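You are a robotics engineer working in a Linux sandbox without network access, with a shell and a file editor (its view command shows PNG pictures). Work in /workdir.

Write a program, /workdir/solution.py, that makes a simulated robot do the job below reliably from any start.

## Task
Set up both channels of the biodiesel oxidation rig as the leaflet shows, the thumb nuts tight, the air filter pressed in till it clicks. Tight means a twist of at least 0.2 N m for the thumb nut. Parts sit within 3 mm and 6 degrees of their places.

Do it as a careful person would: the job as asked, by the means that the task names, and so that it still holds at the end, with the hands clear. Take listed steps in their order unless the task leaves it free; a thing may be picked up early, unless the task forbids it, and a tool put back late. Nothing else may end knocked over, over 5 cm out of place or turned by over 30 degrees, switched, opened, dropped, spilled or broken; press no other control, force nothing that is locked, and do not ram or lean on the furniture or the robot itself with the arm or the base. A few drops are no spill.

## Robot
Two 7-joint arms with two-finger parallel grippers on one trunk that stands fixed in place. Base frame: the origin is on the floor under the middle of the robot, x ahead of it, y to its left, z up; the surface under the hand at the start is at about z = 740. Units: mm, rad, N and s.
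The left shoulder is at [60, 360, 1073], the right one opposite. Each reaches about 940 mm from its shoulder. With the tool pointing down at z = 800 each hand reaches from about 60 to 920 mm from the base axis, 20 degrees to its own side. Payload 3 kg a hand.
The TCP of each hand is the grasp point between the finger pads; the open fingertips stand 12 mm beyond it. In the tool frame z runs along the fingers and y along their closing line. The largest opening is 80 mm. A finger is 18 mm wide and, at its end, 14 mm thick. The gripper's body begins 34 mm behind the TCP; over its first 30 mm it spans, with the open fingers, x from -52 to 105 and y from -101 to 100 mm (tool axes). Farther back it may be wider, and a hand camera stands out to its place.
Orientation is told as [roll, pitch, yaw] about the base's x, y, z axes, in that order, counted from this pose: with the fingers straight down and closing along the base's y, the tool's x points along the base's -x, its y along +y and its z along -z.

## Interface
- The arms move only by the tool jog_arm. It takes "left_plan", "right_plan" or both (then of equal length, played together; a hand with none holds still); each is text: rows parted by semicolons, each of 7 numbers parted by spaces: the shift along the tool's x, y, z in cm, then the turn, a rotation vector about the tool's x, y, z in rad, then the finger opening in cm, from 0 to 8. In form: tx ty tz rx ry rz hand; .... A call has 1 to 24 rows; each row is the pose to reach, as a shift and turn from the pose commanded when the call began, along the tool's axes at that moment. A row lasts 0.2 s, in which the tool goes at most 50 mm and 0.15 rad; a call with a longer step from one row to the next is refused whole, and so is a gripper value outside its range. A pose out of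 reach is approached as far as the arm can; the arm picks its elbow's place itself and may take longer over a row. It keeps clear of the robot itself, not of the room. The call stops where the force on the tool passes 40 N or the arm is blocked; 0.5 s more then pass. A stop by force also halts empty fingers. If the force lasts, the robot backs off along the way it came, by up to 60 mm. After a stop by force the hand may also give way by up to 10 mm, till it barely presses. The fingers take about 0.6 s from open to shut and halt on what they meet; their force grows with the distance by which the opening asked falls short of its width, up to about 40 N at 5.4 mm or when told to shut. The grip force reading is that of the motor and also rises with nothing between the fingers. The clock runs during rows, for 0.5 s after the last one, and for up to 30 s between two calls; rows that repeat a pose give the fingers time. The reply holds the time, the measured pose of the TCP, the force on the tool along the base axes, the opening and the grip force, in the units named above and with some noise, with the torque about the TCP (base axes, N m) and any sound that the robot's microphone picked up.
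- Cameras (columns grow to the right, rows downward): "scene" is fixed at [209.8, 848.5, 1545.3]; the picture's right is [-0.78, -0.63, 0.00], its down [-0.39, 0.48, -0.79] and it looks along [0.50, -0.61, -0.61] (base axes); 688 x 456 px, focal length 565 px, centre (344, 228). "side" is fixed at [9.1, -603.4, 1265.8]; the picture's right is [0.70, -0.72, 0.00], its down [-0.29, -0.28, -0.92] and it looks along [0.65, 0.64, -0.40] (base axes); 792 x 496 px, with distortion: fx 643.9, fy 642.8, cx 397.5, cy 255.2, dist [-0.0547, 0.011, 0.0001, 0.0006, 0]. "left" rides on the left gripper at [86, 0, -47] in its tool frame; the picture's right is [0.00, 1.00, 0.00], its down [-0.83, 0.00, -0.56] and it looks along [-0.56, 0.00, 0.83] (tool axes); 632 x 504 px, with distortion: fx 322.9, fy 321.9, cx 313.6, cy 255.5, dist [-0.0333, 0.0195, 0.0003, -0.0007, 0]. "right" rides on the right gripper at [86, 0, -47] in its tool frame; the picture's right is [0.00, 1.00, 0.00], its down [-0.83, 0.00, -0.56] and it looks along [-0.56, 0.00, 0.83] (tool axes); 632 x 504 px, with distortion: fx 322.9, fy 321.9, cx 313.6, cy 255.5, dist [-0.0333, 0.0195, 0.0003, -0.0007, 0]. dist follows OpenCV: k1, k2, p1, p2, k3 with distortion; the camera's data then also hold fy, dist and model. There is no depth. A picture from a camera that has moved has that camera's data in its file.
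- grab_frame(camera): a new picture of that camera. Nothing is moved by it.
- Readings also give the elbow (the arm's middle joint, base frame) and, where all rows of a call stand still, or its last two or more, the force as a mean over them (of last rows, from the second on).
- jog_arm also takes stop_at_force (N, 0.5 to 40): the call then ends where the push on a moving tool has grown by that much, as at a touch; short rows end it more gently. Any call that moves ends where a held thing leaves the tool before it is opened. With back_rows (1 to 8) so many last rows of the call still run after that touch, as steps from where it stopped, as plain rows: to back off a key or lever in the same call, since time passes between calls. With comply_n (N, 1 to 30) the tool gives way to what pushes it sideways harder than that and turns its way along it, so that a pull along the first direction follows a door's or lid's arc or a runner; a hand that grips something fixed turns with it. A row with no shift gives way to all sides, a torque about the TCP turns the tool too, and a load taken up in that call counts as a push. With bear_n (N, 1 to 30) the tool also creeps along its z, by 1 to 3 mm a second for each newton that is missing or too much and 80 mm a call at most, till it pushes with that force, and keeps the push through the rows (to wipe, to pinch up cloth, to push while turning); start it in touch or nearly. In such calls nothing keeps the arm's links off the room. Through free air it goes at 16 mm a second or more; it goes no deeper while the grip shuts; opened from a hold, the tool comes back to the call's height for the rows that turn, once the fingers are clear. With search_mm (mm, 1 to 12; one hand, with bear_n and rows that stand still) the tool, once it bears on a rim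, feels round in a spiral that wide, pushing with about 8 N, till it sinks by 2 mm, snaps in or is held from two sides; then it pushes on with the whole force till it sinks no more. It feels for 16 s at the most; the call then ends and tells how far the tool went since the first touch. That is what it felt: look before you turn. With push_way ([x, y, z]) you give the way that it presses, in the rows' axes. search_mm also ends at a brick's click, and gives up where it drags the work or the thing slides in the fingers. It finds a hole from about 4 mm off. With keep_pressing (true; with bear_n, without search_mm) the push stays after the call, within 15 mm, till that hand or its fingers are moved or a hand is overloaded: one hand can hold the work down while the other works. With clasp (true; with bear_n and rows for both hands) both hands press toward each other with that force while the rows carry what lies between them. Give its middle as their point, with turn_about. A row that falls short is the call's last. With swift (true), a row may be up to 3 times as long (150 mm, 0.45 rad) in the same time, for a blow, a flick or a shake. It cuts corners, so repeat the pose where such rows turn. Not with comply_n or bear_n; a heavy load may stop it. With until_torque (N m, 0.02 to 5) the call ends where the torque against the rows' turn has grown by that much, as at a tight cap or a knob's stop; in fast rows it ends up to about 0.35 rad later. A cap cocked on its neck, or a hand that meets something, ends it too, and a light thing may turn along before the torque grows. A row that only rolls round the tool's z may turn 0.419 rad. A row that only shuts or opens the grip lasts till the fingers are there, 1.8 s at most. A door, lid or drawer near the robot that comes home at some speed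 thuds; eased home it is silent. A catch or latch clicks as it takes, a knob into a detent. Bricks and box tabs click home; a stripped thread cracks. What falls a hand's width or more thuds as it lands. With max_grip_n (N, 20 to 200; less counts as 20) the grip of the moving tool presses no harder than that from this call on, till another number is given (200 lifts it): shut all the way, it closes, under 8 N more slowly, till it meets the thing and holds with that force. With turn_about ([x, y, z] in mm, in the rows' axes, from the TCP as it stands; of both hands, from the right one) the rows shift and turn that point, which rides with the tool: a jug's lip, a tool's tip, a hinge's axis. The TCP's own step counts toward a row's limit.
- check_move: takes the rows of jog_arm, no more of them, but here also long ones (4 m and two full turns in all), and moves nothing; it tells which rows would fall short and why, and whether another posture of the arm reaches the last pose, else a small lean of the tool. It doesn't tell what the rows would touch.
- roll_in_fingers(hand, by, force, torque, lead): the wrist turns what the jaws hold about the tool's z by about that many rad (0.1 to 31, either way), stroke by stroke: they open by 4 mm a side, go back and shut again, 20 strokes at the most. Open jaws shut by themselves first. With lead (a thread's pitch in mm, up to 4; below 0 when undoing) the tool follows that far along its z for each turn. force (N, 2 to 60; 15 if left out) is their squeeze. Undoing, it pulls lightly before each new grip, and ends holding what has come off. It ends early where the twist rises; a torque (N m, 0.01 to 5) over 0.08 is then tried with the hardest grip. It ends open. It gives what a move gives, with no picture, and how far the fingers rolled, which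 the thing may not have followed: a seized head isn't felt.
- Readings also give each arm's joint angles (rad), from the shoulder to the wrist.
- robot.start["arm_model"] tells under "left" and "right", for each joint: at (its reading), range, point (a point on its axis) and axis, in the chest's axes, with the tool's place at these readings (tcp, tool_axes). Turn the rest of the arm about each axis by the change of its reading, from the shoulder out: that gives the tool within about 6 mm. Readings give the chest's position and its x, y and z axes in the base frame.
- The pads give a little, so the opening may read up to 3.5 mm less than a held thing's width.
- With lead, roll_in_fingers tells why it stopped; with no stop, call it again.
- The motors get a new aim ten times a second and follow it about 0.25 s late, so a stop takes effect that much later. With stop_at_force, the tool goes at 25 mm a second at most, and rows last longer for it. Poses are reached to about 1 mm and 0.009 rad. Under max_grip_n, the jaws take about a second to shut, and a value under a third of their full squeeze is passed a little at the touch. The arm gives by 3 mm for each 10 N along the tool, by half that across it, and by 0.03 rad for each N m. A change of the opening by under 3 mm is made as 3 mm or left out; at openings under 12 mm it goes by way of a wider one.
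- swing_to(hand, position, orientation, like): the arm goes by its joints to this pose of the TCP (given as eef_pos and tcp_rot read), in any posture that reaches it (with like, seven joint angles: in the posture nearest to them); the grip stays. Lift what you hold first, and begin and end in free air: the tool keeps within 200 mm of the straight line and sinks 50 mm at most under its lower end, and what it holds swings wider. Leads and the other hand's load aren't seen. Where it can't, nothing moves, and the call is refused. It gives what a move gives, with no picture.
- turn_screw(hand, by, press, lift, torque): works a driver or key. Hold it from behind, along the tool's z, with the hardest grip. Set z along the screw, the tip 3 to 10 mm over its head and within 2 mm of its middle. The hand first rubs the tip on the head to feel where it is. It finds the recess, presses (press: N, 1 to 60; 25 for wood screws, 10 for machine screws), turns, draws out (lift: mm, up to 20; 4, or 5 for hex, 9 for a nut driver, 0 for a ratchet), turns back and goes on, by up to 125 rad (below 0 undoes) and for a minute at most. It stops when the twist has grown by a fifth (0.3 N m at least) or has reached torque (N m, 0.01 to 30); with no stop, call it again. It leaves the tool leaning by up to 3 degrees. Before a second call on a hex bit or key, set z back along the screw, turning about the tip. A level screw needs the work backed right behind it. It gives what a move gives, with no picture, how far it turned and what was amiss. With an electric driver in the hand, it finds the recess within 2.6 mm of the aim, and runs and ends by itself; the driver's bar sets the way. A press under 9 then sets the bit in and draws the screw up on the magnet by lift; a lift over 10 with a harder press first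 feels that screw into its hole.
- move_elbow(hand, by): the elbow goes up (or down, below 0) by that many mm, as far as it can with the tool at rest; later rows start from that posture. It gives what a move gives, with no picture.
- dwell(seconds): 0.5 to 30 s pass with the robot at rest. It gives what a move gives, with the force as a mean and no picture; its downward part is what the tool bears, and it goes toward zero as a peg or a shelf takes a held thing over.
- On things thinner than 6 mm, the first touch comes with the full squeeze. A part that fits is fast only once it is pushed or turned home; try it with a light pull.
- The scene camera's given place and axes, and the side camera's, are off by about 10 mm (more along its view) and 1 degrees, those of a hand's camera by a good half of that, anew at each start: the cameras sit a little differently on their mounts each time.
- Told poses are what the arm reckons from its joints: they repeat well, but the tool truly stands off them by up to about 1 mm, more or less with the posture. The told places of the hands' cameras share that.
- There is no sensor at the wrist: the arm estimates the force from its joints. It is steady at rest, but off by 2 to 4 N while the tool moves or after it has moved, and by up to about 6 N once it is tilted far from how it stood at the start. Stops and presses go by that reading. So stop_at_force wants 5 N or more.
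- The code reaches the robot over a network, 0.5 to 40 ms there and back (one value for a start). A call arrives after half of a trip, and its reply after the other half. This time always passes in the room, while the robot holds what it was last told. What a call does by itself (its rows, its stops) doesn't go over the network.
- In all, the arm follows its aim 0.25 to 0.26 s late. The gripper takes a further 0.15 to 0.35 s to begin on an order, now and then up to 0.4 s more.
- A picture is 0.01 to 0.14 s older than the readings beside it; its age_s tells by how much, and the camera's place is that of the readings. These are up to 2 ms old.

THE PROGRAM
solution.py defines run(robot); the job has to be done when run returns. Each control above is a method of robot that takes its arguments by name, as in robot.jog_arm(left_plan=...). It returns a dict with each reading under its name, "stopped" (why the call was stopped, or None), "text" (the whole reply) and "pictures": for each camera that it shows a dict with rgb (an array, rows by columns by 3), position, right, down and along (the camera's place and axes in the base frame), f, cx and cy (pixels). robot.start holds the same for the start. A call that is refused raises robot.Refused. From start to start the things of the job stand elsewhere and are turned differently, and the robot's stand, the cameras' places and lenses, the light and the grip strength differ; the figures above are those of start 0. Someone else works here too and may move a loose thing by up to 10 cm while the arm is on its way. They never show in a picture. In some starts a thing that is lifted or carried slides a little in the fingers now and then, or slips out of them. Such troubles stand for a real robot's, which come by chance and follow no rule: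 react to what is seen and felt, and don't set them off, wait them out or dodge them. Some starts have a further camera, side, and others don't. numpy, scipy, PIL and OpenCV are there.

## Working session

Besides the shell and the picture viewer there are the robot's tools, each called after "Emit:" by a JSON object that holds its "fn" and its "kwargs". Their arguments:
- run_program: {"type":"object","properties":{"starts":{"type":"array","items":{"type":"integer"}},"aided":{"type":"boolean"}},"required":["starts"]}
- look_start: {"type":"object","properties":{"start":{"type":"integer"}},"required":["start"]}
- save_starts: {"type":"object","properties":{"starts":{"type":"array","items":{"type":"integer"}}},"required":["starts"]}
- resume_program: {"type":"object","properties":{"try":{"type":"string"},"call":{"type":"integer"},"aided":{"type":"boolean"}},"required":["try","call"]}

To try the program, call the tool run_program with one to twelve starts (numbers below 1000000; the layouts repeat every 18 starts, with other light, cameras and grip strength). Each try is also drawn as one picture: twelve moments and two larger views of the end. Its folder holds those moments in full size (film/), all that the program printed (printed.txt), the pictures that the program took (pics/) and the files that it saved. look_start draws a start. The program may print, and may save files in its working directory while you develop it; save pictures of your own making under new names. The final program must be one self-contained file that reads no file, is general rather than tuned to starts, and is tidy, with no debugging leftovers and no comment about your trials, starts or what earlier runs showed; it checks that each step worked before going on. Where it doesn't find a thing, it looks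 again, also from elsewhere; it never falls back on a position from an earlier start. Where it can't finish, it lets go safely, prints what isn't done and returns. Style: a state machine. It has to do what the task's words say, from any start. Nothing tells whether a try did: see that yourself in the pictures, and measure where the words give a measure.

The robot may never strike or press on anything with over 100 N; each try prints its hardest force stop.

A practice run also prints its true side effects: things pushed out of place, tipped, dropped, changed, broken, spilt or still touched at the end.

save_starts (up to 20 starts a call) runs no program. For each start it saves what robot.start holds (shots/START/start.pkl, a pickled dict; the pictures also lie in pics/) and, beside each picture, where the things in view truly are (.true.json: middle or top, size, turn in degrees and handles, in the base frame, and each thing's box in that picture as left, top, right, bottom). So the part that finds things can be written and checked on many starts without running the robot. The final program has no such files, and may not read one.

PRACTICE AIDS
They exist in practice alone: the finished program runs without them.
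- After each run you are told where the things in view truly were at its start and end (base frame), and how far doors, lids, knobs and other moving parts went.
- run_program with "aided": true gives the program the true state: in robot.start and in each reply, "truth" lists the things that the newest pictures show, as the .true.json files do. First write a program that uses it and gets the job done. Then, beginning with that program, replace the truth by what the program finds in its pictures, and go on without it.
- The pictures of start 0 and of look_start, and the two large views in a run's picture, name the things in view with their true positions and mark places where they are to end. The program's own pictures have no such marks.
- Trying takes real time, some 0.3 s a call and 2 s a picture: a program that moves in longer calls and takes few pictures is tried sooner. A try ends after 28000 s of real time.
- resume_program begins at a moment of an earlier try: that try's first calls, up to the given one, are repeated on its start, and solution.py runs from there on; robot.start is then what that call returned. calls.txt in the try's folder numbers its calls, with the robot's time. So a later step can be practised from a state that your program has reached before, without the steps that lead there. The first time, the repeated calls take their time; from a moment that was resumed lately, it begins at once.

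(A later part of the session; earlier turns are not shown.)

```bash
cd /workdir && cat src/c_finding.py src/d_arm.py
```

```text
# ---------------------------------------------------------------- searching pictures for a shape

def grid(half, step, heights=(0.0,)):
    line = np.arange(-np.ceil(half / step), np.ceil(half / step) + 1) * step
    return np.stack(np.meshgrid(line, line, heights), -1).reshape(-1, 3)


def shifted_pixels(view, points, shifts):
    """Where the points show for each of the small shifts."""
    pixels = view.project(points)
    slopes = np.stack([view.project(points + d) - view.project(points - d) for d in 5 * np.eye(3)]) / 10
    return (pixels.ravel() + shifts @ slopes.reshape(3, -1)).reshape(len(shifts), -1, 2)


def colour_match(views, body, scene, shifts=np.zeros((1, 3))):
    """For each shift of the body, the share of its spots that have its colour."""
    if body.shape.colour is None:
        return np.ones(len(shifts))
    total, count = np.zeros(len(shifts)), 0
    for view in views:
        towards = unit(apply(inv(body.T), view.eye) * (1, 1, 0))
        spots = apply(body.T, body.shape.spots + body.shape.depth * towards)
        spots = spots[view.sees(spots, [b for b in scene if b is not body], through_glass=body.shape.colour != "glass")]
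        if len(spots):
            total += view.sample(shifted_pixels(view, spots, shifts), view.mask(body.shape.colour)).sum(1)
            count += len(spots)
    return total / max(count, 1)


def edge_match(views, body, scene, shifts, step):
    """For each shift of the body, how well its edges lie along the pictures' edges."""
    total, count = np.zeros(len(shifts)), 0
    for view in views:
        _, points, _, normals = view.edges_of(body, scene)
        if len(points) < 10:
            continue
        some = np.linspace(0, len(points) - 1, min(len(points), 90)).astype(int)
        points, (nx, ny) = apply(body.T, points[some]), normals[some].T
        scale = 0.5 * step * view.f[0] / np.linalg.norm(points.mean(0) - view.eye)
        field = view.field(float(np.clip(2 ** np.round(np.log2(scale)), 1, 4)))
        found = view.sample(shifted_pixels(view, points, shifts), field)
        total += found.reshape(len(shifts), -1) @ np.c_[nx * nx - ny * ny, 2 * nx * ny].ravel()
        count += len(points)
    return total / max(count, 50)


def has_colour(views, shape, place, turns, shifts):
    """Whether the shape's colour shows anywhere round this place."""
    if shape.colour is None:
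        return True
    middles = np.unique([apply(T, shape.spots.mean(0)).round() for T in turns[::7]], axis=0)
    spots = (place + middles[:, None] + shifts).reshape(-1, 3)
    for view in views:
        pixels = view.project(spots)
        pixels = pixels[view.inside(pixels)]
        if len(pixels) and view.sample(pixels, view.mask(shape.colour)).sum() > 1.5:
            return True
    return False


def guesses(views, shape, scene, places, turns, shifts, step):
    """The two best shifts of each turn at each place, as (score, pose), the best first."""
    found = []
    for place in places:
        for T in turns if has_colour(views, shape, place, turns, shifts) else ():
            body = Body(shape, pose(*place) @ T)
            colour = colour_match(views, body, scene, shifts)
            some = shifts[colour > 0.3]
            if len(some):
                score = edge_match(views, body, scene, some, step) * np.minimum(0.4 + colour[colour > 0.3], 1)
                for _ in range(2):
                    best = some[score.argmax()]
                    found.append((score.max(), pose(*best) @ body.T))
                    score[np.linalg.norm(some - best, axis=1) < 20] = 0
    return sorted(found, key=lambda guess: -guess[0])


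def is_among(T, poses, by_turn):
    return any(np.linalg.norm((T - other)[:3, 3]) < 8 and np.linalg.norm((T - other)[:3, :3]) < by_turn for other in poses)


def seek(views, shape, scene, places, turns, half, step, spread, count=1, heights=(0.0,), allowed=None):
    """Up to count bodies of this shape, each within half of one of the places, with their fits' shares."""
    tried, found = [], []
    for score, T in guesses(views, shape, scene, places, turns, grid(half, step, heights), step):
        if len(tried) >= 2 * count + 1 or score < 0.08:
            break
        body = Body(shape, T)
        if is_among(T, tried, 0.6) or (allowed and not allowed(body)):
            continue
        tried.append(T)
        (share,), (seen,) = fit(views, [body], [Unknown([body], spread)], scene, (2 * step, 1.5 * step, 3, 2, 1.5))
        if seen > 25 and colour_match(views, body, scene)[0] > 0.3:
            found.append((share, body))
    best = []
    for share, body in sorted(found, key=lambda pair: -pair[0]):
        if all(np.linalg.norm((body.T - other.T)[:2, 3]) > 24 for _, other in best):
            best.append((share, body))
    return best[:count]


def refit(view, body, scene, shifts, spread, pivot):
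    """Move a body that is nearly in its place onto the picture's edges. Returns the share that meets them."""
    shift = shifts[edge_match([view], body, scene, shifts, 1.5).argmax()]
    frame = room_axes(body, pivot)
    body.T = pose(*shift) @ body.T
    (share,), (seen,) = fit([view], [body], [Unknown([body], spread, frame)], scene, (3, 2.5, 2, 2, 1.5))
    note("refit", share, seen, shift)
    return share if seen > 25 else 0.0


def resting_turns(shape, up):
    """Poses on a level at height 0, all round the vertical, in which this direction of the shape points up."""
    R = np.eye(4)
    R[:3, :3] = Rotation.align_vectors([UP], [unit(np.array(up, float))])[0].as_matrix()
    R = R @ pose(*-(shape.spots.mean(0) if shape.colour else shape.middle))
    reach = np.linalg.norm(apply(R, shape.skin)[:, :2], axis=1).max()
    yaws = np.linspace(0, 2 * np.pi, int(np.clip(0.8 * reach, 24, 60)), endpoint=False)
    return [pose(z=-apply(R, shape.skin)[:, 2].min(), yaw=yaw) @ R for yaw in yaws]


def room_axes(body, point):
    """The room's axes at this point, in the body's frame."""
    return inv(body.T) @ pose(*point)


def seek_fallen(views, shape, scene, places, ups, allowed):
    """Bodies of this shape that lie with one of these directions up, with their fits' shares."""
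    def is_fair(body):
        return allowed(body) and sum(len(view.edges_of(body, scene)[0]) for view in views) > 160

    step = 5 if shape.radius > 25 else 3
    guessed = [guess for up in ups for guess in guesses(views, shape, scene, places, resting_turns(shape, up), grid(28, 4), step)]
    tried, found = [], []
    for _, T in sorted(guessed, key=lambda guess: -guess[0])[:1500]:
        body = Body(shape, T)
        if len(tried) >= 50 or is_among(T, tried, 0.3) or not is_fair(body):
            continue
        tried.append(T)
        free = Unknown([body], (4, 4, 1.5, 0.06, 0.06, 0.15), room_axes(body, body.middle))
        (share,), _ = fit(views, [body], [free], scene, (1.8 * step, 1.4 * step, step, 3, 2, 1.5))
        if colour_match(views, body, scene)[0] > 0.3 and is_fair(body):
            found.append((share, body))
    return found


def evidence(views, body, scene):
    """How strongly the views speak for a body: the more of it they show, the more its fit counts."""
    (share,), (seen,) = fit(views, [body], [], scene, (1.5,))
    return (share - 0.2) * np.sqrt(seen) * min(0.4 + colour_match(views, body, scene)[0], 1)


# ---------------------------------------------------------------- the arms

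DOWN = np.diag([-1.0, 1.0, -1.0, 1.0])
MOUNT = pose(85.7, 0.2, -47.3) @ turn(y=-0.59733) @ turn(z=np.pi / 2)
WIDE_OPEN = 80.0
ARM_LENGTH = 719.0
WRIST_TURN = 2.78    # to either side; further than that the elbow has to swing out
ARM_PLAY = (0.5, 0.5, 0.5, 0.0015, 0.0015, 0.0015)
BENCH = 740.0


def tool_pose(position, yaw=0.0, pitch=0.0):
    return pose(*position, yaw) @ turn(y=pitch) @ DOWN


def heading(tool):
    """The tool's turn about the vertical, once its tilt is taken out."""
    return float(np.arctan2(-tool[0, 1] - tool[1, 0], tool[1, 1] - tool[0, 0]))


def wrist_of(tool):
    return tool[:3, 3] - 207 * tool[:3, 2]


def raised(T, by):
    return pose(z=by) @ T


def facing(spot, distance, yaw, pitch=0.0):
    """The tool's pose in which its camera looks at the spot from that distance."""
    camera = tool_pose((0, 0, 0), yaw, pitch) @ MOUNT
    return tool_pose(spot - camera[:3, 3] - distance * camera[:3, 2], yaw, pitch)


def camera_pose(picture):
    T = np.eye(4)
    T[:3, :3] = Rotation.from_matrix(np.array([picture[k] for k in ("right", "down", "along")], float).T).as_matrix()
    T[:3, 3] = picture["position"]
    return T


class Slipped(Exception):
    """What the fingers held has left them."""


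class Blocked(Exception):
    """A move through free air has met something."""


class Arm:
    """One arm with its camera.

    The robot's own poses are called told. All others are in the room's frame, which the
    pictures define: frame takes told poses there, and local does so near the newest picture.
    """

    def __init__(self, robot, name):
        start = robot.start
        self.robot, self.name = robot, name
        self.side = 1 if name == "left" else -1
        self.shoulder = np.add(start["arm_model"][name]["point"][0], start["chest position"])
        self.mount, self.frame, self.local = MOUNT.copy(), np.eye(4), np.eye(4)
        self.aim = camera_pose(start["pictures"][name]) @ inv(MOUNT)
        self.bias = np.array(start[name + "_eef_pos"]) - self.aim[:3, 3]
        self.doubt = 0.1
        self.opening = WIDE_OPEN
        self.load = None    # the width of what the fingers should hold
        self.heard = ""
        self.read(start)

    def read(self, reply):
        self.reply = reply
        self.told = pose(*(np.array(reply[self.name + "_eef_pos"]) - self.bias))
        self.told[:3, :3] = Rotation.from_euler("xyz", reply[self.name + "_tcp_rot"]).as_matrix() @ DOWN[:3, :3]
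        self.gap = reply[self.name + "_finger_gap"]
        self.force = np.array(reply[self.name + "_force"])  # dev
        self.heard += str(reply.get("heard", ""))

    @property
    def tool(self):
        return self.local @ self.told

    @property
    def goal(self):
        return self.local @ self.aim

    def view_of(self, picture):
        told = camera_pose(picture) @ inv(MOUNT)
        view = View(picture, self.frame @ told @ self.mount, Body(finger_shape(self.gap), inv(self.mount)))
        view.told = told
        return view

    def look(self):
        view = self.view_of(self.robot.grab_frame(camera=self.name)["pictures"][self.name])
        self.told = view.told
        return view

    def trust(self, view):
        """Steer by the place that a fit has given to this view."""
        self.local = view.T @ inv(view.told @ self.mount)

    def azimuth(self, point):
        return float(np.arctan2(point[1] - self.shoulder[1], point[0] - self.shoulder[0]))

    def easy_heading(self, tool):
        """The heading that puts the wrist in the middle of its turn, for this place and tilt."""
        azimuth = self.azimuth(wrist_of(tool))
        sideways = tool[:2, 2] @ (np.sin(azimuth), -np.cos(azimuth))
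        return azimuth - 0.765 * self.side + 1.15 * sideways ** 3

    def winding(self, tool):
        """The tool's heading, counted on the wrist's own turn."""
        middle = self.easy_heading(tool)
        return middle + wrap(heading(tool) - middle)

    def spare_reach(self, tool, most_turn=WRIST_TURN):
        """How many mm the arm has to spare at this pose; below 0 it falls short."""
        if abs(self.winding(tool) - self.easy_heading(tool)) > most_turn:
            return -100.0
        to_wrist = wrist_of(tool) - self.shoulder
        along = to_wrist @ tool[:3, 2]
        return ARM_LENGTH - np.hypot(np.sqrt(to_wrist @ to_wrist - along ** 2) - 88, along)

    def reaches(self, point):
        return self.spare_reach(tool_pose(point, self.azimuth(point))) > 10

    def way(self, A, B, step=45.0):
        """Poses from A to B, which turn the way round that the wrist can go."""
        yaws = self.winding(A), self.winding(B)
        a, b = (np.r_[untwist(T @ DOWN @ pose(yaw=-yaw)), yaw] for T, yaw in zip((A, B), yaws))
        n = int(np.ceil(max(np.linalg.norm((b - a)[:3]) / step, np.linalg.norm((b - a)[3:]) / 0.135, 1)))
        return [twist(v[:6]) @ pose(yaw=v[6]) @ DOWN for v in np.linspace(a, b, n + 1)[1:]]

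    def play(self, poses, **options):
        """Run through the poses. Returns why the robot stopped short, or None."""
        rows = [inv(self.local) @ T for T in poses]
        while rows:
            steps = [untwist(inv(self.aim) @ T) for T in rows[:24]]
            count = next((k for k, s in enumerate(steps) if k and np.linalg.norm(s[3:]) > 2.9), len(steps))
            plan = "; ".join(" ".join("%.5f" % v for v in (*s[:3] / 10, *s[3:], self.opening / 10)) for s in steps[:count])
            self.read(self.robot.jog_arm(**{self.name + "_plan": plan}, **options))
            self.aim, rows, stopped = rows[count - 1], rows[count:], self.reply["stopped"]
            if stopped or "bear_n" in options:
                self.resync()
            if self.load is not None and self.gap < max(self.load - 8, self.load / 2):
                raise Slipped
            if stopped:
                return stopped
        return None

    def resync(self):
        """After a call that chose its own end, the commanded pose is about the measured one."""
        self.aim, self.doubt = self.told.copy(), 1.0

    def settle(self):
        """At rest in free air the measured pose tells what is commanded."""
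        error = untwist(inv(self.aim) @ self.told)
        surprising = np.linalg.norm(error[:3]) > 2.5 or np.linalg.norm(error[3:]) > 0.02
        gain = 1.0 if surprising else self.doubt / (self.doubt + 0.3)
        self.aim = self.aim @ twist(gain * error)
        self.doubt = 1.0 if surprising else (1 - gain) * self.doubt + 0.02

    def move(self, *targets, step=45.0, **options):
        """Go through free air to each target in turn."""
        poses = [self.goal]
        for target in targets:
            poses += self.way(poses[-1], target, step) + [target]
        stopped = self.play(poses[1:], **options)
        if not stopped:
            self.settle()
        elif not options:
            raise Blocked
        return stopped

    def grip(self, opening):
        self.opening = float(np.clip(opening, 0, WIDE_OPEN))
        self.play([self.goal] * 3)

    def raise_elbow(self):
        if self.reply[self.name + "_elbow"][2] < self.shoulder[2] + 280:
            self.read(self.robot.move_elbow(hand=self.name, by=300))
            self.resync()

    def calibrate(self, sightings):
        """Find the camera's true mount from views, each with the rig as that view alone places it.

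        Returns the rig's told pose.
        """
        def misfit(v):
            rig, mount = pose(*v[6:]), MOUNT @ twist(v[:6])
            errors = [untwist(inv(view.told @ mount @ inv(view.T) @ seen.T) @ rig) / ([1] * 3 + [0.004] * 3)
                      for view, seen in sightings]
            return np.r_[np.ravel(errors), v[:3] / 10, v[3:6] / 0.01, v[8] - BENCH]

        first = sightings[0][1].T
        v = least_squares(misfit, np.r_[np.zeros(6), first[:3, 3], yaw_of(first)], loss="soft_l1", x_scale="jac").x
        self.mount, rig = MOUNT @ twist(v[:6]), Body(SHAPES["rig"], pose(*v[6:]))
        views = [view for view, _ in sightings]
        for view in views:
            view.T, view.hand.T = view.told @ self.mount, inv(self.mount)
        mount = Unknown(views, [5] * 3 + [0.01] * 3)
        unknowns = [mount, Unknown([rig], (3, 3, 0.7, 0, 0, 0.02))] + [Unknown([view], ARM_PLAY) for view in views]
        fit(views, [rig], unknowns, [rig], (4, 2.5, 2, 1.5))
        self.mount = self.mount @ twist(mount.value)
        return rig.T
```

```bash
cd /workdir && cat src/e_planning.py
```

```text
# ---------------------------------------------------------------- holds and ways

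TAKE, LET_GO = 9.0, 5.0    # how much wider than a part the fingers stand


@dataclass(frozen=True)
class Kind:
    """How a part is handled."""
    title: str
    grip: tuple          # the TCP's place on it
    width: float         # its width there
    entries: tuple       # heights over its seat at which it enters something, the first one first
    facings: tuple = ()  # the tool's possible headings on it, the better one first; none if it is round
    flat: bool = False   # whether it is too low for a leaning hand
    slack: float = 0.0   # how much higher it may be gripped
    short: float = 0.0   # how far over its seat the hand leaves it, to be pressed or screwed home


@dataclass
class Hold:
    """An arm's poses for taking a part and for putting it down, and the part's width in that grip."""
    merit: float
    arm: Arm
    take: np.ndarray
    put: np.ndarray
    width: float
    aim: str = "seat"    # or "aside" for a free spot, or "over" for the other hand
    room: float = TAKE


TALLEST_LOOSE = 70.0
NEAR = 120.0    # how far from a part another one may be in the hand's way
PITCHES = (0, -0.2, 0.2, -0.4, 0.4)
ENDWISE = (np.pi, 0.0)
ACROSS = tuple(end + a for end in ENDWISE for a in (0, -0.12, 0.12, -0.24, 0.24))
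KINDS = {"filter": Kind("air filter", (0, 0, 62), 22, (12,), short=8),
         "probe": Kind("temperature probe", (0, 0, 62), 14, (36,), slack=3),
         "sleeve": Kind("heat sleeve", (0, 0, 60), 46, (45,), slack=2),
         "tube": Kind("reaction tube", (0, 0, 112), 32, (55,)),
         "cup": Kind("measuring cup", (0, 0, 64), 50, (8,)),
         "cover": Kind("cup cover", (0, 0, 16.5), 54, (27, 7), ACROSS, flat=True),
         "head": Kind("tube head", (0, 0, 17), 38, (19, 7), ACROSS, flat=True),
         "nut": Kind("thumb nut", (0, 0, 16), 26, (11,), flat=True),
         "lance": Kind("air lance", (25, 0, 142.5), 12, (105, 12), ENDWISE[::-1]),
         "electrode": Kind("electrode", (0, 0, 78), 18, (58,), slack=4),
         "bridge": Kind("vapour bridge", (0, 0, 51.5), 12, (14,), ENDWISE)}


# For a part that has fallen over: the directions on it that point up when it lies on a level,
# and grips (x, z, width) that leave its usual one free for the other hand, the better ones first.
SIDE, BOTTOM = (1, 0, 0), (0, 0, -1)
FALLEN = {"filter": ([SIDE], [(0, 30, 22), (0, 22, 22)]),
          "probe": ([SIDE], [(0, 38, 14)]),
          "sleeve": ([(1, 0, 0.07), BOTTOM], [(0, z, 40) for z in (22, 12, 30)]),
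          "tube": ([SIDE], [(0, z, 32) for z in (60, 40, 70, 22)]),
          "cup": ([SIDE, BOTTOM], [(0, z, 50) for z in (24, 14, 34)]),
          "cover": ([(0.24, 0, -0.97)], [(0, -6, 42)]),
          "head": ([BOTTOM], [(0, -6, 24)]),
          "nut": ([BOTTOM], [(0, 0.5, 26)]),
          "lance": ([(0, 1, 0), (0, -1, 0)], [(25, 108, 59.7), (0, 108, 9.7), (50, 108, 9.7)]),
          "electrode": ([SIDE], [(0, z, 12) for z in (46, 34, 22)]),
          "bridge": ([(0, 1, 0)], [(0, 17, 65.7), (28, 17, 9.7), (-28, 17, 9.7)])}


def hand_boxes(opening):
    """The room that the hand takes, as boxes in the tool's frame."""
    boxes = [(-19, -101, -200, 19, 101, -34), (-52, -18, -200, -19, 18, -44), (72, -15, -200, 106, 15, -46),
             (19, -6, -200, 72, 6, -60), (-55, -55, -200, 55, 55, -95)]
    for thickness, tip in ((15, 12), (17.5, 5), (20, -1), (23, -8), (27, -15)):
        boxes += [(-10, opening / 2, -34, 10, opening / 2 + thickness, tip),
                  (-10, -opening / 2 - thickness, -34, 10, -opening / 2, tip)]
    return np.array(boxes, float)


def no_go(middle):
    """A patch of the bench on which nothing is to be put."""
    shape = Shape()
    shape.cylinders = [(0, 0, 0, 1, NEAR - 20)]
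    return Body(shape.done(), pose(*middle[:2], BENCH))


def hand_body(arm):
    shape = Shape()
    shape.boxes = hand_boxes(arm.gap)
    return Body(shape.done(), arm.tool)


def lowest(T, boxes):
    return T[2, 3] + np.minimum(boxes[:, :3] * T[2, :3], boxes[:, 3:] * T[2, :3]).sum(1).min()


def clearance(points, T, boxes, most=20.0):
    """The distance from the points to the boxes at pose T, up to most."""
    q = apply(inv(T), points)
    q = q[((q > boxes[:, :3].min(0) - most) & (q < boxes[:, 3:].max(0) + most)).all(1)]
    for box in boxes:
        gaps = np.maximum(np.maximum(box[:3] - q, q - box[3:]), 0)
        most = np.sqrt((gaps ** 2).sum(1).min(initial=most ** 2))
    return most


def obstacles(bodies):
    return np.vstack([apply(body.T, body.shape.skin) for body in bodies])


def within(points, middle, distance):
    return points[np.linalg.norm(points - middle, axis=1) < distance]


def rate(arm, tool, lift, boxes, points, most_turn=WRIST_TURN):
    """The merit of a tool pose, up to 10, from the room and the reach that it leaves; below 0 it can't be used."""
    spare = min(arm.spare_reach(tool, most_turn), arm.spare_reach(raised(tool, lift), most_turn) + 3)
    room = clearance(points, tool, boxes, 7.0) if spare > 5 and lowest(tool, boxes) > BENCH else 0
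    if room < 1.8:
        return -1.0
    return room + 0.15 * min(spare, 20) - 0.3 * abs(arm.winding(tool) - arm.azimuth(tool[:3, 3]))


def grips(arm, kind, T, rise, pitch, opening, points):
    """The tool's poses on a part at T, each with its merit."""
    grip = np.add(kind.grip, (0, 0, rise))
    middle = apply(T, grip)
    lean = min(lean_of(T), 1)
    near = points[(np.linalg.norm(points[:, :2] - middle[:2], axis=1) < 135 + 100 * lean) &
                  (points[:, 2] > middle[2] - 30 - 70 * lean)]
    near = np.vstack([near - back * T[:3, 2] for back in ((0, 20, 45) if lean > 0.1 else (0, 20) if pitch else (0,))])
    boxes, lift = hand_boxes(opening), max(BENCH + 170 - T[2, 3], 0)
    tools = [T @ tool_pose(grip, yaw, pitch) for yaw in kind.facings or np.linspace(-np.pi, np.pi, 144, endpoint=False)]
    return [(rate(arm, tool, lift, boxes, near), tool) for tool in tools]


def plan_hold(arm, kind, start, seat, crowd, points, to_beat=-9.0):
    """The best hold for bringing a part from start, clear of the crowd, to seat, clear of the points; or None."""
    best, room = None, TAKE if np.linalg.norm((start - seat)[:2, 3]) > 5 else LET_GO
    for pitch in (0,) if kind.flat else (0, -0.08, 0.08, -0.16, 0.16, -0.24, 0.24, -0.32, 0.32, -0.4, 0.4):
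        for rise in np.unique((0, kind.slack)):
            cost = 12 * abs(pitch) + 0.2 * rise
            if 10 - cost < to_beat + 0.5:
                continue
            puts = grips(arm, kind, seat, rise, pitch, kind.width + LET_GO, points)
            if max(merit for merit, _ in puts) <= max(to_beat + cost, 0):
                continue
            takes = grips(arm, kind, start, rise, pitch, kind.width + room, crowd)
            if not kind.facings:
                takes, puts = ([max(options, key=lambda option: option[0])] for options in (takes, puts))
            for rank, ((a, take), (b, put)) in enumerate(zip(takes, puts)):
                merit = min(a, b) - cost - 0.2 * rank
                if min(a, b) > 0 and merit > to_beat:
                    best, to_beat = Hold(merit, arm, take, put, kind.width, room=room), merit
    return best


def downward(closing):
    """The steepest direction for fingers that close along this one."""
    return unit(closing * closing[2] - UP)


def pointing(along, closing):
    """The turn of a tool whose fingers point and close along these directions."""
    R = np.eye(4)
    R[:3, :3] = np.c_[np.cross(closing, along), closing, along]
    return R


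def least_rise(tool, width):
    """How far the tool has to be drawn back for the open hand to clear the bench."""
    return max(BENCH + 0.6 - lowest(tool, hand_boxes(min(width + TAKE, WIDE_OPEN))), 0) / -tool[2, 2]


def plate_grips(part):
    """All firm grips on a cover or a head, as (cost, the tool's pose, width)."""
    outline = part.shape.samples[part.shape.samples[:, 2] == 15, :3]
    for yaw in np.arange(-np.pi, np.pi, 0.05):
        tool = tool_pose((0, 0, part.kind.grip[2]), yaw)
        q = apply(inv(tool), outline)
        a, b = q[q[:, 1].argmin()], q[q[:, 1].argmax()]
        width, skew = b[1] - a[1], abs(b[0] - a[0])
        for pitch in PITCHES if width < WIDE_OPEN - 3 and skew < 19 else ():
            grip = tool @ pose(*(a + b)[:2] / 2, 6) @ turn(y=pitch) @ pose(z=-6)
            yield 0.3 * skew + 8 * abs(pitch), part.T @ grip, width
        if part.name == "cover":
            yield 4.0, part.T @ tool_pose((12, 0, 28), yaw), 12.8


def cross_grips(part, places):
    """Grips across a fallen part at these places (x, z, width), as (cost, the tool's pose, width)."""
    axis, on_end = part.T[:3, 2], part.T[2, 2] < -0.9
    for angle in part.kind.facings or np.arange(0, 2 * np.pi, 0.1):
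        closing = part.T[:3, :3] @ (np.cos(angle), np.sin(angle), 0)
        R = pointing(axis if on_end else downward(closing), closing)
        for (rank, (x, z, width)), pitch in product(enumerate(places), PITCHES) if abs(closing[2]) < 0.45 else ():
            take = pose(*apply(part.T, (x, 0, z))) @ R @ turn(y=pitch)
            for rise in np.arange(least_rise(take, width), 4 if on_end else 9.6, 1.5):
                yield 0.5 * rank + 6 * abs(pitch) + 6 * abs(closing[2]) + 0.08 * rise ** 2, take @ pose(z=-rise), width


def fallen_grips(part):
    """All grips that will do for shifting a fallen part, as (cost, the tool's pose, width)."""
    axis, length, kind = part.T[:3, 2], part.shape.hi[2], part.kind
    yield from cross_grips(part, FALLEN[part.name][1])
    if abs(axis[2]) < 0.45 and not kind.facings:
        yield from cross_grips(part, [(0, kind.grip[2] - 8, kind.width)])
        for way, pitch in product((1, -1), PITCHES) if length + TAKE < WIDE_OPEN else ():
            take = pose(*part.middle) @ pointing(downward(axis), way * axis) @ turn(y=pitch)
            yield 6 * abs(pitch), take @ pose(z=-max(least_rise(take, length), part.shape.girth - 6)), length


def plan_shift(arm, part, spot, crowd, points):
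    """The best hold for moving a part to a spot on the bench, or None."""
    if part.askew:
        options = fallen_grips(part)
        shift = pose(*spot[:3, 3] - (*part.middle[:2], apply(part.T, part.shape.skin)[:, 2].min()))
    elif part.kind.facings:
        options, shift = plate_grips(part), spot @ inv(part.T)
    else:
        return plan_hold(arm, part.kind, part.T, spot, crowd, points)
    best, crowd, points = None, within(crowd, part.middle, 200), within(points, spot[:3, 3], 200)
    for cost, take, width in options:
        if best is None or 10 - cost > best.merit:
            boxes = hand_boxes(min(width + TAKE, WIDE_OPEN))
            merit = min(rate(arm, take, 100, boxes, crowd), rate(arm, shift @ take, 100, boxes, points))
            if merit > 0 and (best is None or merit - cost > best.merit):
                best = Hold(merit - cost, arm, take, shift @ take, width)
    return best


def free_spots(arm, part, rig, points):
    """Places on the bench that have room for the part, from the arm's side round to the rig's front."""
    spots = [pose(*apply(rig, (x, y * arm.side, 0))) for y in (*range(230, 480, 30), *range(200, -200, -30))
             for x in (-120, -160, -80)]
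    radius = part.shape.radius if part.askew else part.shape.hi[0]
    around = np.array([[-radius, -radius, 0, radius, radius, part.shape.hi[2]]])
    return (spot for spot in spots if arm.reaches(spot[:3, 3]) and clearance(points, spot, around) > 12)


def plan_aside(arms, part, rig, yaw, crowd, points, is_handy=lambda spot: True):
    """A hold for moving a part to a free and handy spot; or None."""
    for arm in arms:
        spots = (spot @ pose(yaw=yaw) for spot in free_spots(arm, part, rig, points))
        for spot in islice(filter(is_handy, spots), 4):
            hold = plan_shift(arm, part, spot, crowd, points)
            if hold:
                hold.aim = "aside"
                return hold
    return None


def plan_rescue(arms, part, points):
    """The best hold for lifting a fallen part and holding it out to the other hand, the camera away from its top."""
    best, points = None, within(points, part.middle, 220)
    points = np.vstack([points, points - 20 * UP])
    for (cost, take, width), arm in product(sorted(cross_grips(part, FALLEN[part.name][1]), key=lambda grip: grip[0]), arms):
        if take[:3, 0] @ part.T[:3, 2] < 0.01 and (best is None or 10 - cost > best.merit):
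            merit = rate(arm, take, 150, hand_boxes(min(width + TAKE, WIDE_OPEN)), points, np.pi)
            if merit > 0 and (best is None or merit - cost > best.merit):
                best = Hold(merit - cost, arm, take, take, width, "over")
    return best


def plan_way(arm, target, points, opening, load):
    """Corners of the lowest clear way to the target; load is a body given in the tool's frame."""
    start, boxes = arm.goal, hand_boxes(opening)
    below = max(12, apply(load.T, load.shape.skin)[:, 2].max()) if load else 12
    for height in max(min(start[2, 3], target[2, 3]), BENCH + TALLEST_LOOSE + below + 8) + np.arange(0, 300, 8):
        a, b = (raised(T, max(height - T[2, 3], 0)) for T in (start, target))
        high = points[points[:, 2] > height - (170 if load else 50)]
        if all(clearance(high, T, boxes) > 12 and
               (load is None or clearance(high, T @ load.T, load.shape.bounds) > 12)
               for T in [a] + arm.way(a, b, 15)):
            break
    corners = [a] * bool(height > start[2, 3]) + [b] * bool(height > target[2, 3])
    return corners + [target]
```

```bash
cd /workdir && sed -n 1,400p src/f_job.py
```

```text
# ---------------------------------------------------------------- what is known of the bench

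LOOSE = ("cover", "head", "cup", "sleeve", "nut")
LEAST_SHARE = {"tube": 0.4, "cup": 0.35, "nut": 0.65, "sleeve": 0.52, "cover": 0.62, "head": 0.62}


def note(*words):
    pass


class Part(Body):
    def __init__(self, name, T):
        super().__init__(SHAPES[name], T)
        self.name, self.kind = name, KINDS[name]
        self.least_share = LEAST_SHARE.get(name, 0.5)
        self.step = None

    @property
    def askew(self):
        """Whether it leans or lies, on the bench or on a rack."""
        return lean_of(self.T) > 0.1 and self.middle[2] < BENCH + 150

    @property
    def fallen(self):
        return self.askew and lean_of(self.T) > 1.2


def spanning(a, b, offset):
    """The upright pose whose x axis runs from a to b, with their middle at offset on it."""
    return pose(*(a + b) / 2, np.arctan2(b[1] - a[1], b[0] - a[0])) @ pose(-offset)


def upright(T):
    return pose(*T[:3, 3], yaw_of(T))


def turns_of(name):
    return [pose(yaw=a) for a in (np.arange(0, 6.2, 0.3) if KINDS[name].facings else [0])]


def leanings(name):
    """Directions on a part, one of which points nearly up however it leans."""
    return [(np.sin(a) * np.cos(b), np.sin(a) * np.sin(b), np.cos(a)) for a in np.arange(0.15, 2.6, 0.3)
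            for b in (np.arange(0, 2 * np.pi, 0.45 / np.sin(a)) if KINDS[name].facings else [0])]


def places_round(spot, half):
    return [np.array([x, y, BENCH]) for x, y, _ in spot + grid(half, 60)]


def shown_twice(views, places):
    return [place for place in places if sum(view.inside(view.project(place)) for view in views) >= 2]


def spread_of(name, held_up):
    """How far a part may be off a guess, standing on the bench or held up by a hole."""
    return 3, 3, 0.3 * held_up, 0.03 * held_up, 0.03 * held_up, 0.15 * bool(KINDS[name].facings)


class Bench:
    """The rig, the racks and the parts, as last seen."""

    def __init__(self, rig):
        self.rig, self.racks, self.slots, self.parts = rig, [], [], []

    def scene(self, without=None):
        return [self.rig] + self.racks + [part for part in self.parts if part is not without]

    def free(self, *names):
        return [part for part in self.parts if part.name in names and part.step is None]

    def placed(self, name, side):
        return next(part for part in self.parts if part.step == (name, side))

    def lacking(self, name):
        return sum(step[0] == name for step in STEPS) - sum(part.name == name for part in self.parts)

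    def seat(self, name, side):
        """The pose that a part has when it is home."""
        rig = self.rig.T
        if name in ("lance", "electrode", "bridge"):
            head, cover = self.placed("head", side).T, self.placed("cover", side).T
            if name == "lance":
                return spanning(apply(head, (-7, 0, 15)), apply(rig, (PORT_X, side * PORT_Y, 141)), 25) @ pose(z=-105)
            if name == "bridge":
                return spanning(apply(head, (7, 0, 15)), apply(cover, (12, 0, 23)), 0) @ pose(z=-14)
            return pose(*apply(cover, (-9, 0, 15 - 58)))
        return rig @ {"filter": pose(AIR_X, 0, DECK - 12), "probe": pose(PROBE_X, 0, DECK - 36),
                      "sleeve": pose(0, side * WELL_Y, 10), "tube": pose(0, side * WELL_Y, 13),
                      "cup": pose(0, side * RING_Y, DECK), "cover": pose(0, side * RING_Y, 118, -side * np.pi / 2),
                      "head": pose(0, side * WELL_Y, 126, side * np.pi / 2), "nut": pose(0, side * POST_Y, 141)}[name]

    def hosts(self, name, side):
        """The parts that this one goes into."""
        names = {"lance": ("head",), "electrode": ("cover",), "bridge": ("head", "cover")}.get(name, ())
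        return [self.placed(host, side) for host in names]

    def missing(self):
        return [name for name in KINDS if self.lacking(name) > 0]

    def is_vacant(self, body):
        """Whether a body is over the bench, and not inside anything known."""
        points = apply(body.T, body.shape.middle + 0.9 * (body.shape.skin[::5] - body.shape.middle))
        near = [other for other in self.scene() if np.linalg.norm(other.middle - body.middle) < other.shape.radius + body.shape.radius]
        inside = sum(other.shape.contains(apply(inv(other.T), points)).sum() for other in near)
        return inside < 0.1 * len(points) and -220 < apply(inv(self.rig.T), body.middle)[0] < 170

    def is_empty(self, name, T):
        """Whether no part of this name is known to be in the slot or seat T."""
        return all(np.linalg.norm((part.T - T)[:2, 3]) > 12 for part in self.parts if part.name == name)

    def berth(self, part, arm):
        """A place where the arm can leave the part upright: a slot if there is one, else a spot on the bench."""
        taken = [other.T for other in self.parts if other is not part]
        slots = [slot for kind, slot in self.slots if kind == part.name and arm.reaches(apply(slot, part.kind.grip))
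                 and not is_among(slot, taken, np.inf)]
        return next(chain(slots, free_spots(arm, part, self.rig.T, obstacles(self.scene(part)))), upright(part.T))

    def find_racks(self, views, places):
        turns = [pose(yaw=yaw_of(self.rig.T) + a) for a in np.arange(-0.3, 0.31, 0.075)]
        for name, slots in SLOTS.items():
            if all(rack.shape is not SHAPES[name] for rack in self.racks):
                for share, found in seek(views, full_rack(name), self.scene(), places, turns, 30, 6, (6, 6, 0, 0, 0, 0.05),
                                         allowed=self.is_vacant):
                    note(name, share, untwist(found.T))
                    if share > 0.5:
                        self.racks.append(Body(SHAPES[name], found.T))
                        self.slots += [(kind, found.T @ slot) for kind, slot in slots]
                        self.parts += [Part(kind, found.T @ slot) for kind, slot in slots]

    def standing(self, name, views, places, count=1):
        """Fits of parts that stand on the bench."""
        return seek(views, SHAPES[name], self.scene(), places, turns_of(name), 30, 3, spread_of(name, False), count,
                    allowed=self.is_vacant)

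    def in_hole(self, name, views, T, depth=0.0):
        """Fits of a part that stands in the slot or seat T, up to depth over it."""
        spread = np.add(spread_of(name, True), (0, 0, min(depth, 2), 0, 0, 0))
        turns = [pose(yaw=yaw_of(T)) @ R for R in turns_of(name)]
        return seek(views, SHAPES[name], self.scene(), [T[:3, 3]], turns, 0 if depth else 4, 2, spread,
                    heights=np.arange(0, depth + 1, 2.0))

    def caught(self, name, views, slot):
        """Fits of a part that hangs by one leg in a hole of its slot, leaning or swung round."""
        leg, depth = OUTER_LEG.get(name, 0), BENCH + RACK_TOP - slot[2, 3]
        mouths = shown_twice(views, [apply(slot, (x, 0, depth)) for x in {leg, -leg}])
        turns = [pose(yaw=yaw) @ turn(y=lean) @ pose(leg, 0, -sunk) for lean, sunk, yaw in
                 product(np.arange(0, 1.15, 0.12), np.arange(depth - 1, 0, -6), np.arange(0, 2 * np.pi, 0.13))]
        spread = 3, 3, 3, 0.08, 0.08, 0.08 * bool(KINDS[name].facings)
        return seek(views, SHAPES[name], self.scene(), mouths, turns, 2, 2, spread, count=2, heights=(0.0, 3.0))

    def lying(self, name, views, places, ups):
        """Fits of parts that lie on the bench or on a rack."""
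        tops = [apply(rack.T, (0, y, z)) for rack in self.racks for y in (-80, -27, 27, 80) for z in (RACK_TOP, RACK_TOP - 8)]
        return seek_fallen(views, SHAPES[name], self.scene(), places + shown_twice(views, tops), ups, self.is_vacant)

    def add_standing(self, name, looks, count, margin=0.0):
        """Add up to count parts that stand on the bench; looks are pairs of views and the places that they show."""
        found = [pair for views, places in looks for pair in self.standing(name, views, places, count)]
        for share, body in sorted(found, key=lambda pair: -pair[0]):
            part = Part(name, body.T)
            note("standing", name, share, untwist(body.T), count and share > part.least_share + margin and self.is_vacant(part)) if share > part.least_share - 0.1 else None
            if count and share > part.least_share + margin and self.is_vacant(part):
                self.parts.append(part)
                count -= 1

    def add_missing(self, name, views, spot, step, closely):
        """Add a part near the spot in its likeliest pose: standing, in a hole, lying or, if sought closely, leaning."""
        least, places = Part(name, np.eye(4)).least_share, shown_twice(views, places_round(spot, 180))
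        found = self.standing(name, views, places) if name in LOOSE else []
        slots = [slot for kind, slot in self.slots if kind == name and self.is_empty(name, slot)]
        found += [pair for slot in slots for pair in self.in_hole(name, views, slot)]
        if name == step[0] and self.is_empty(name, self.seat(*step)):
            found += self.in_hole(name, views, self.seat(*step), KINDS[name].entries[-1])
        found += self.lying(name, views, places, FALLEN[name][0])
        if all(share < least + 0.2 for share, _ in found):
            found += [pair for slot in slots if not SHAPES[name].clear for pair in self.caught(name, views, slot)]
            found += self.lying(name, views, places, leanings(name)) if closely else []
        for share, body in sorted(found, key=lambda pair: -pair[0])[:3]:  # dev
            note("  try", name, share, evidence(views, body, self.scene()), body.middle, lean_of(body.T))
        bodies = [body for share, body in found if share > least - 0.03]
        if bodies:
            self.parts.append(Part(name, max(bodies, key=lambda body: evidence(views, body, self.scene())).T))
            note("found", name, self.parts[-1].middle, lean_of(self.parts[-1].T))

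    def locate(self, part, view):
        """Find a part again near its known place. Returns whether it is there."""
        body = Body(part.shape, part.T)
        spread = (3, 3, 0.5, 0.04, 0.04, 0.1) if part.askew else spread_of(part.name, part.T[2, 3] > BENCH + 1)
        share = refit(view, body, self.scene(part), grid(6, 1.5), spread, part.middle if part.askew else part.T[:3, 3])
        note("located", share, untwist(inv(part.T) @ body.T) * [1, 1, 1, 1e3, 1e3, 1e3])
        if share > part.least_share:
            part.T = body.T
        return share > part.least_share

    def strike_gone(self, views, most):
        """Strike the loose parts of which the views show less than most of what they should."""
        for part in self.free(*LOOSE):
            trial = Body(part.shape, part.T)
            unknown = Unknown([trial], (1.5, 1.5, 0, 0, 0, 0.03), room_axes(part, part.T[:3, 3]))
            (share,), (seen,) = fit(views, [trial], [unknown], self.scene(part), (4, 2.5, 1.5))
            note("review", part.name, share, seen) if seen > 30 and share < 0.5 else None
            if seen > 60 * len(views) and share < max(most * part.least_share, 0.2):
                self.parts.remove(part)

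    def review(self, view, spot):
        """Strike the loose parts that have gone from this view, and add those that have come into it."""
        self.strike_gone([view], 0.3)
        for name in LOOSE:
            if self.free(name) or self.lacking(name) > 0:
                self.add_standing(name, [([view], places_round(spot, 120))], max(self.lacking(name), 1), 0.1)


# ---------------------------------------------------------------- the job

CHANNELS = {1: " of channel A", -1: " of channel B", 0: ""}
STEPS = [("filter", 0), ("probe", 0), ("sleeve", -1), ("sleeve", 1), ("tube", -1), ("tube", 1), ("cup", 1), ("cup", -1),
         ("cover", -1), ("cover", 1), ("head", 1), ("head", -1), ("nut", -1), ("nut", 1), ("lance", -1), ("lance", 1),
         ("electrode", 1), ("electrode", -1), ("bridge", 1), ("bridge", -1)]
THREAD_PITCH = 1.25
NUT_TORQUE = 0.45
SEATED = 2.5
MOST_SETBACKS = 14
BETWEEN_HANDS = (-120, -50, 0)    # a place in front of the rig that both hands reach


class Job:
    """The state machine. Each state is a method that returns the next one."""

    def __init__(self, robot):
        self.robot = robot
        self.arms = {side: Arm(robot, name) for side, name in ((1, "left"), (-1, "right"))}
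        self.arm = self.arms[1]
        self.bench = None
        self.todo = list(STEPS)
        self.setbacks = 0
        self.part = self.hold = None
        self.held = None    # the held part's pose in the tool's frame
        self.origin = None  # where the held part can be put back
        self.spot = None    # where a missing part is looked for first

    def run(self, state=None):
        state = state or self.find_rig
        while state:
            note("STATE", state.__name__, self)
            try:
                state = state()
            except Slipped:
                state = self.retry(self.recover)
            except (Blocked, self.robot.Refused):
                note("BLOCKED", sys.exc_info()[1], self.arm.reply["stopped"])
                state = self.retry(self.back_off)
        for name, side in self.todo:
            print("Not done: the %s%s" % (KINDS[name].title, CHANNELS[side]))

    def retry(self, state):
        """Count a setback. Returns the state to go on with, or the way out once a step has had too many."""
        self.setbacks += 1
        note("SETBACK", self.setbacks, state.__name__)
        if self.setbacks <= MOST_SETBACKS:
            return state
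        return self.finish if self.setbacks <= MOST_SETBACKS + 2 else None

    # ---- moving and looking

    def use(self, arm):
        """Make this the working arm, with the other one out of its way."""
        self.rest(self.arms[-arm.side])
        self.arm = arm

    def rest(self, arm):
        parked = tool_pose(arm.shoulder + (380, 110 * arm.side, -20))
        if np.linalg.norm((arm.goal - parked)[:3, 3]) > 30:
            self.travel(arm, parked)
            arm.raise_elbow()

    def travel(self, arm, target, opening=None):
        """Go up, over all that stands in the way, and down to the target; the fingers move only on high."""
        arm.local = arm.frame
        load = Body(self.part.shape, self.held) if self.held is not None and arm is self.arm else None
        points = obstacles(self.bench.scene(self.part if load else None))
        corners = plan_way(arm, target, points, opening or arm.opening, load)
        if opening is not None:
            if opening > arm.opening and len(corners) > 1:
                arm.move(corners.pop(0))
            arm.opening = opening
        arm.move(*corners, step=35 if load else 48)

    def look(self, arm, hosts=()):
        """A picture, with its place set right by the fixed things in it."""
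        view = arm.look()
        if self.held is not None and arm is self.arm:
            self.part.T = view.T @ inv(arm.mount) @ self.held
        unknowns = [Unknown([view], ARM_PLAY)] + [Unknown([host], (0.5, 0.5, 0.2, 0.003, 0.003, 0.02)) for host in hosts]
        before = view.T  # dev
        shares, seen = \
        fit([view], [self.bench.rig] + self.bench.racks + list(hosts), unknowns, self.bench.scene(), (4, 2.5, 2, 1.5))
        note("look", untwist(inv(before) @ view.T) * [1, 1, 1, 1e3, 1e3, 1e3], shares, seen, *[u.value for u in unknowns[1:]])
        arm.trust(view)
        return view

    # ---- states: getting to know the bench

    def first_views(self):
        """Views of the room's middle: those of the start, then new ones."""
        for arm in self.arms.values():
            yield arm.view_of(self.robot.start["pictures"][arm.name])
        for x, yaw in ((500, -0.3), (620, -0.7), (420, 0)):
            for arm in self.arms.values():
                arm.move(tool_pose((x, 200 * arm.side, 1080), yaw * arm.side))
                yield arm.look()

    def find_rig(self):
        turns = [pose(yaw=a) for a in np.arange(-0.48, 0.5, 0.06)]
        places = [(x, y, BENCH) for x in range(560, 900, 100) for y in range(-300, 301, 100)]
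        for view in self.first_views():
            for share, rig in seek([view], SHAPES["rig"], [], places, turns, 52, 6, (10, 10, 10, 0.03, 0.03, 0.05)):
                if share > 0.65:
                    self.bench = Bench(Body(SHAPES["rig"], pose(*rig.T[:2, 3], BENCH, yaw_of(rig.T))))
                    return self.calibrate
        return self.finish

    def calibrate(self):
        """Learn from views of the rig how each camera sits, and look over the bench with it."""
        rig, looks = self.bench.rig, []
        for side, arm in self.arms.items():
            self.use(arm)
            sightings = self.sight_rig(arm)
            if len(sightings) < 3:
                return self.retry(self.calibrate)
            told = arm.calibrate(sightings)
            if side == 1:
                rig.T = told
            arm.frame = arm.local = rig.T @ inv(told)
            note("calibrated", len(sightings), untwist(inv(MOUNT) @ arm.mount), untwist(told))
            views = [sightings[-1][0]]
            views[0].T = arm.frame @ views[0].T
            for x, y in ((-140, 200), (-120, 330)):
                self.travel(arm, rig.T @ tool_pose((x, y * side, 250)))
                views.append(self.look(arm))
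            places = [apply(rig.T, (x, y * side, 0)) for x in range(-200, 101, 60) for y in range(-60, 540, 60)]
            self.bench.find_racks(views[1:], places)
            looks.append((views, places))
        for name in LOOSE:
            self.bench.add_standing(name, looks, 2)
        self.spot = rig.T[:3, 3]
        return self.search

    def sight_rig(self, arm):
        """Views from several sides, each with the rig as that view alone places it."""
        rig, sightings = self.bench.rig, []
        spot = apply(rig.T, (-5, 25 * arm.side, 70))
        ahead = arm.azimuth(spot)
        for back, distance, yaw, pitch in ((0, 250, ahead + 1.4 * arm.side, 0), (0, 240, ahead, -0.45),
                                           (0, 250, ahead - 1.4 * arm.side, 0), (50, 290, 0, 0)):
            self.travel(arm, facing(spot - (back, 0, 0), distance + 7 * self.setbacks, yaw, pitch))
            view = arm.look()
            found = seek([view], rig.shape, [], [rig.T[:3, 3]], [pose(yaw=yaw_of(rig.T))], 30, 3,
                         (10, 10, 10, 0.03, 0.03, 0.03), heights=(-8, 0, 8))
            sightings += [(view, body) for share, body in found if share > 0.6]
        return sightings

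    def views_of(self, spot):
        """Views of a spot on the bench from up to three sides."""
        arm, views = self.arms[1 if spot[1] > 0 else -1], []
        for yaw in (0, 1.3, -1.3):
            tool = facing(spot, 240, arm.azimuth(spot) + yaw)
            while clearance(obstacles(self.bench.scene()), tool, hand_boxes(WIDE_OPEN)) < 20:
                tool = raised(tool, 10)
            if arm.spare_reach(tool) > 0:
                self.use(arm)
                self.travel(arm, tool)
                views.append(self.look(arm))
        return views

    def search(self):
        """Look at one place after another till no part is missing."""
        bench, step = self.bench, self.todo[0]
        spots = [apply(bench.rig.T, (x, y, 20)) for x in (-120, 40) for y in range(-525, 526, 150)]
        spots.sort(key=lambda spot: np.linalg.norm(spot - self.spot))
        for spot in [self.spot] + spots[:4] + [self.spot] + spots[4:]:
            if not bench.missing():
                break
            views = self.views_of(spot)
            note("search", bench.missing(), spot, len(views))
            bench.find_racks(views, places_round(spot, 120))
            bench.strike_gone(views, 0.8)
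            for name in bench.missing():
                bench.add_missing(name, views, spot, step, spot is self.spot)
        return self.choose if bench.free(step[0]) else self.finish

    def miss(self):
        """The part is not where it should be."""
        self.spot = self.part.middle
        if self.part in self.bench.parts:
            self.bench.parts.remove(self.part)
        return self.retry(self.search)
```

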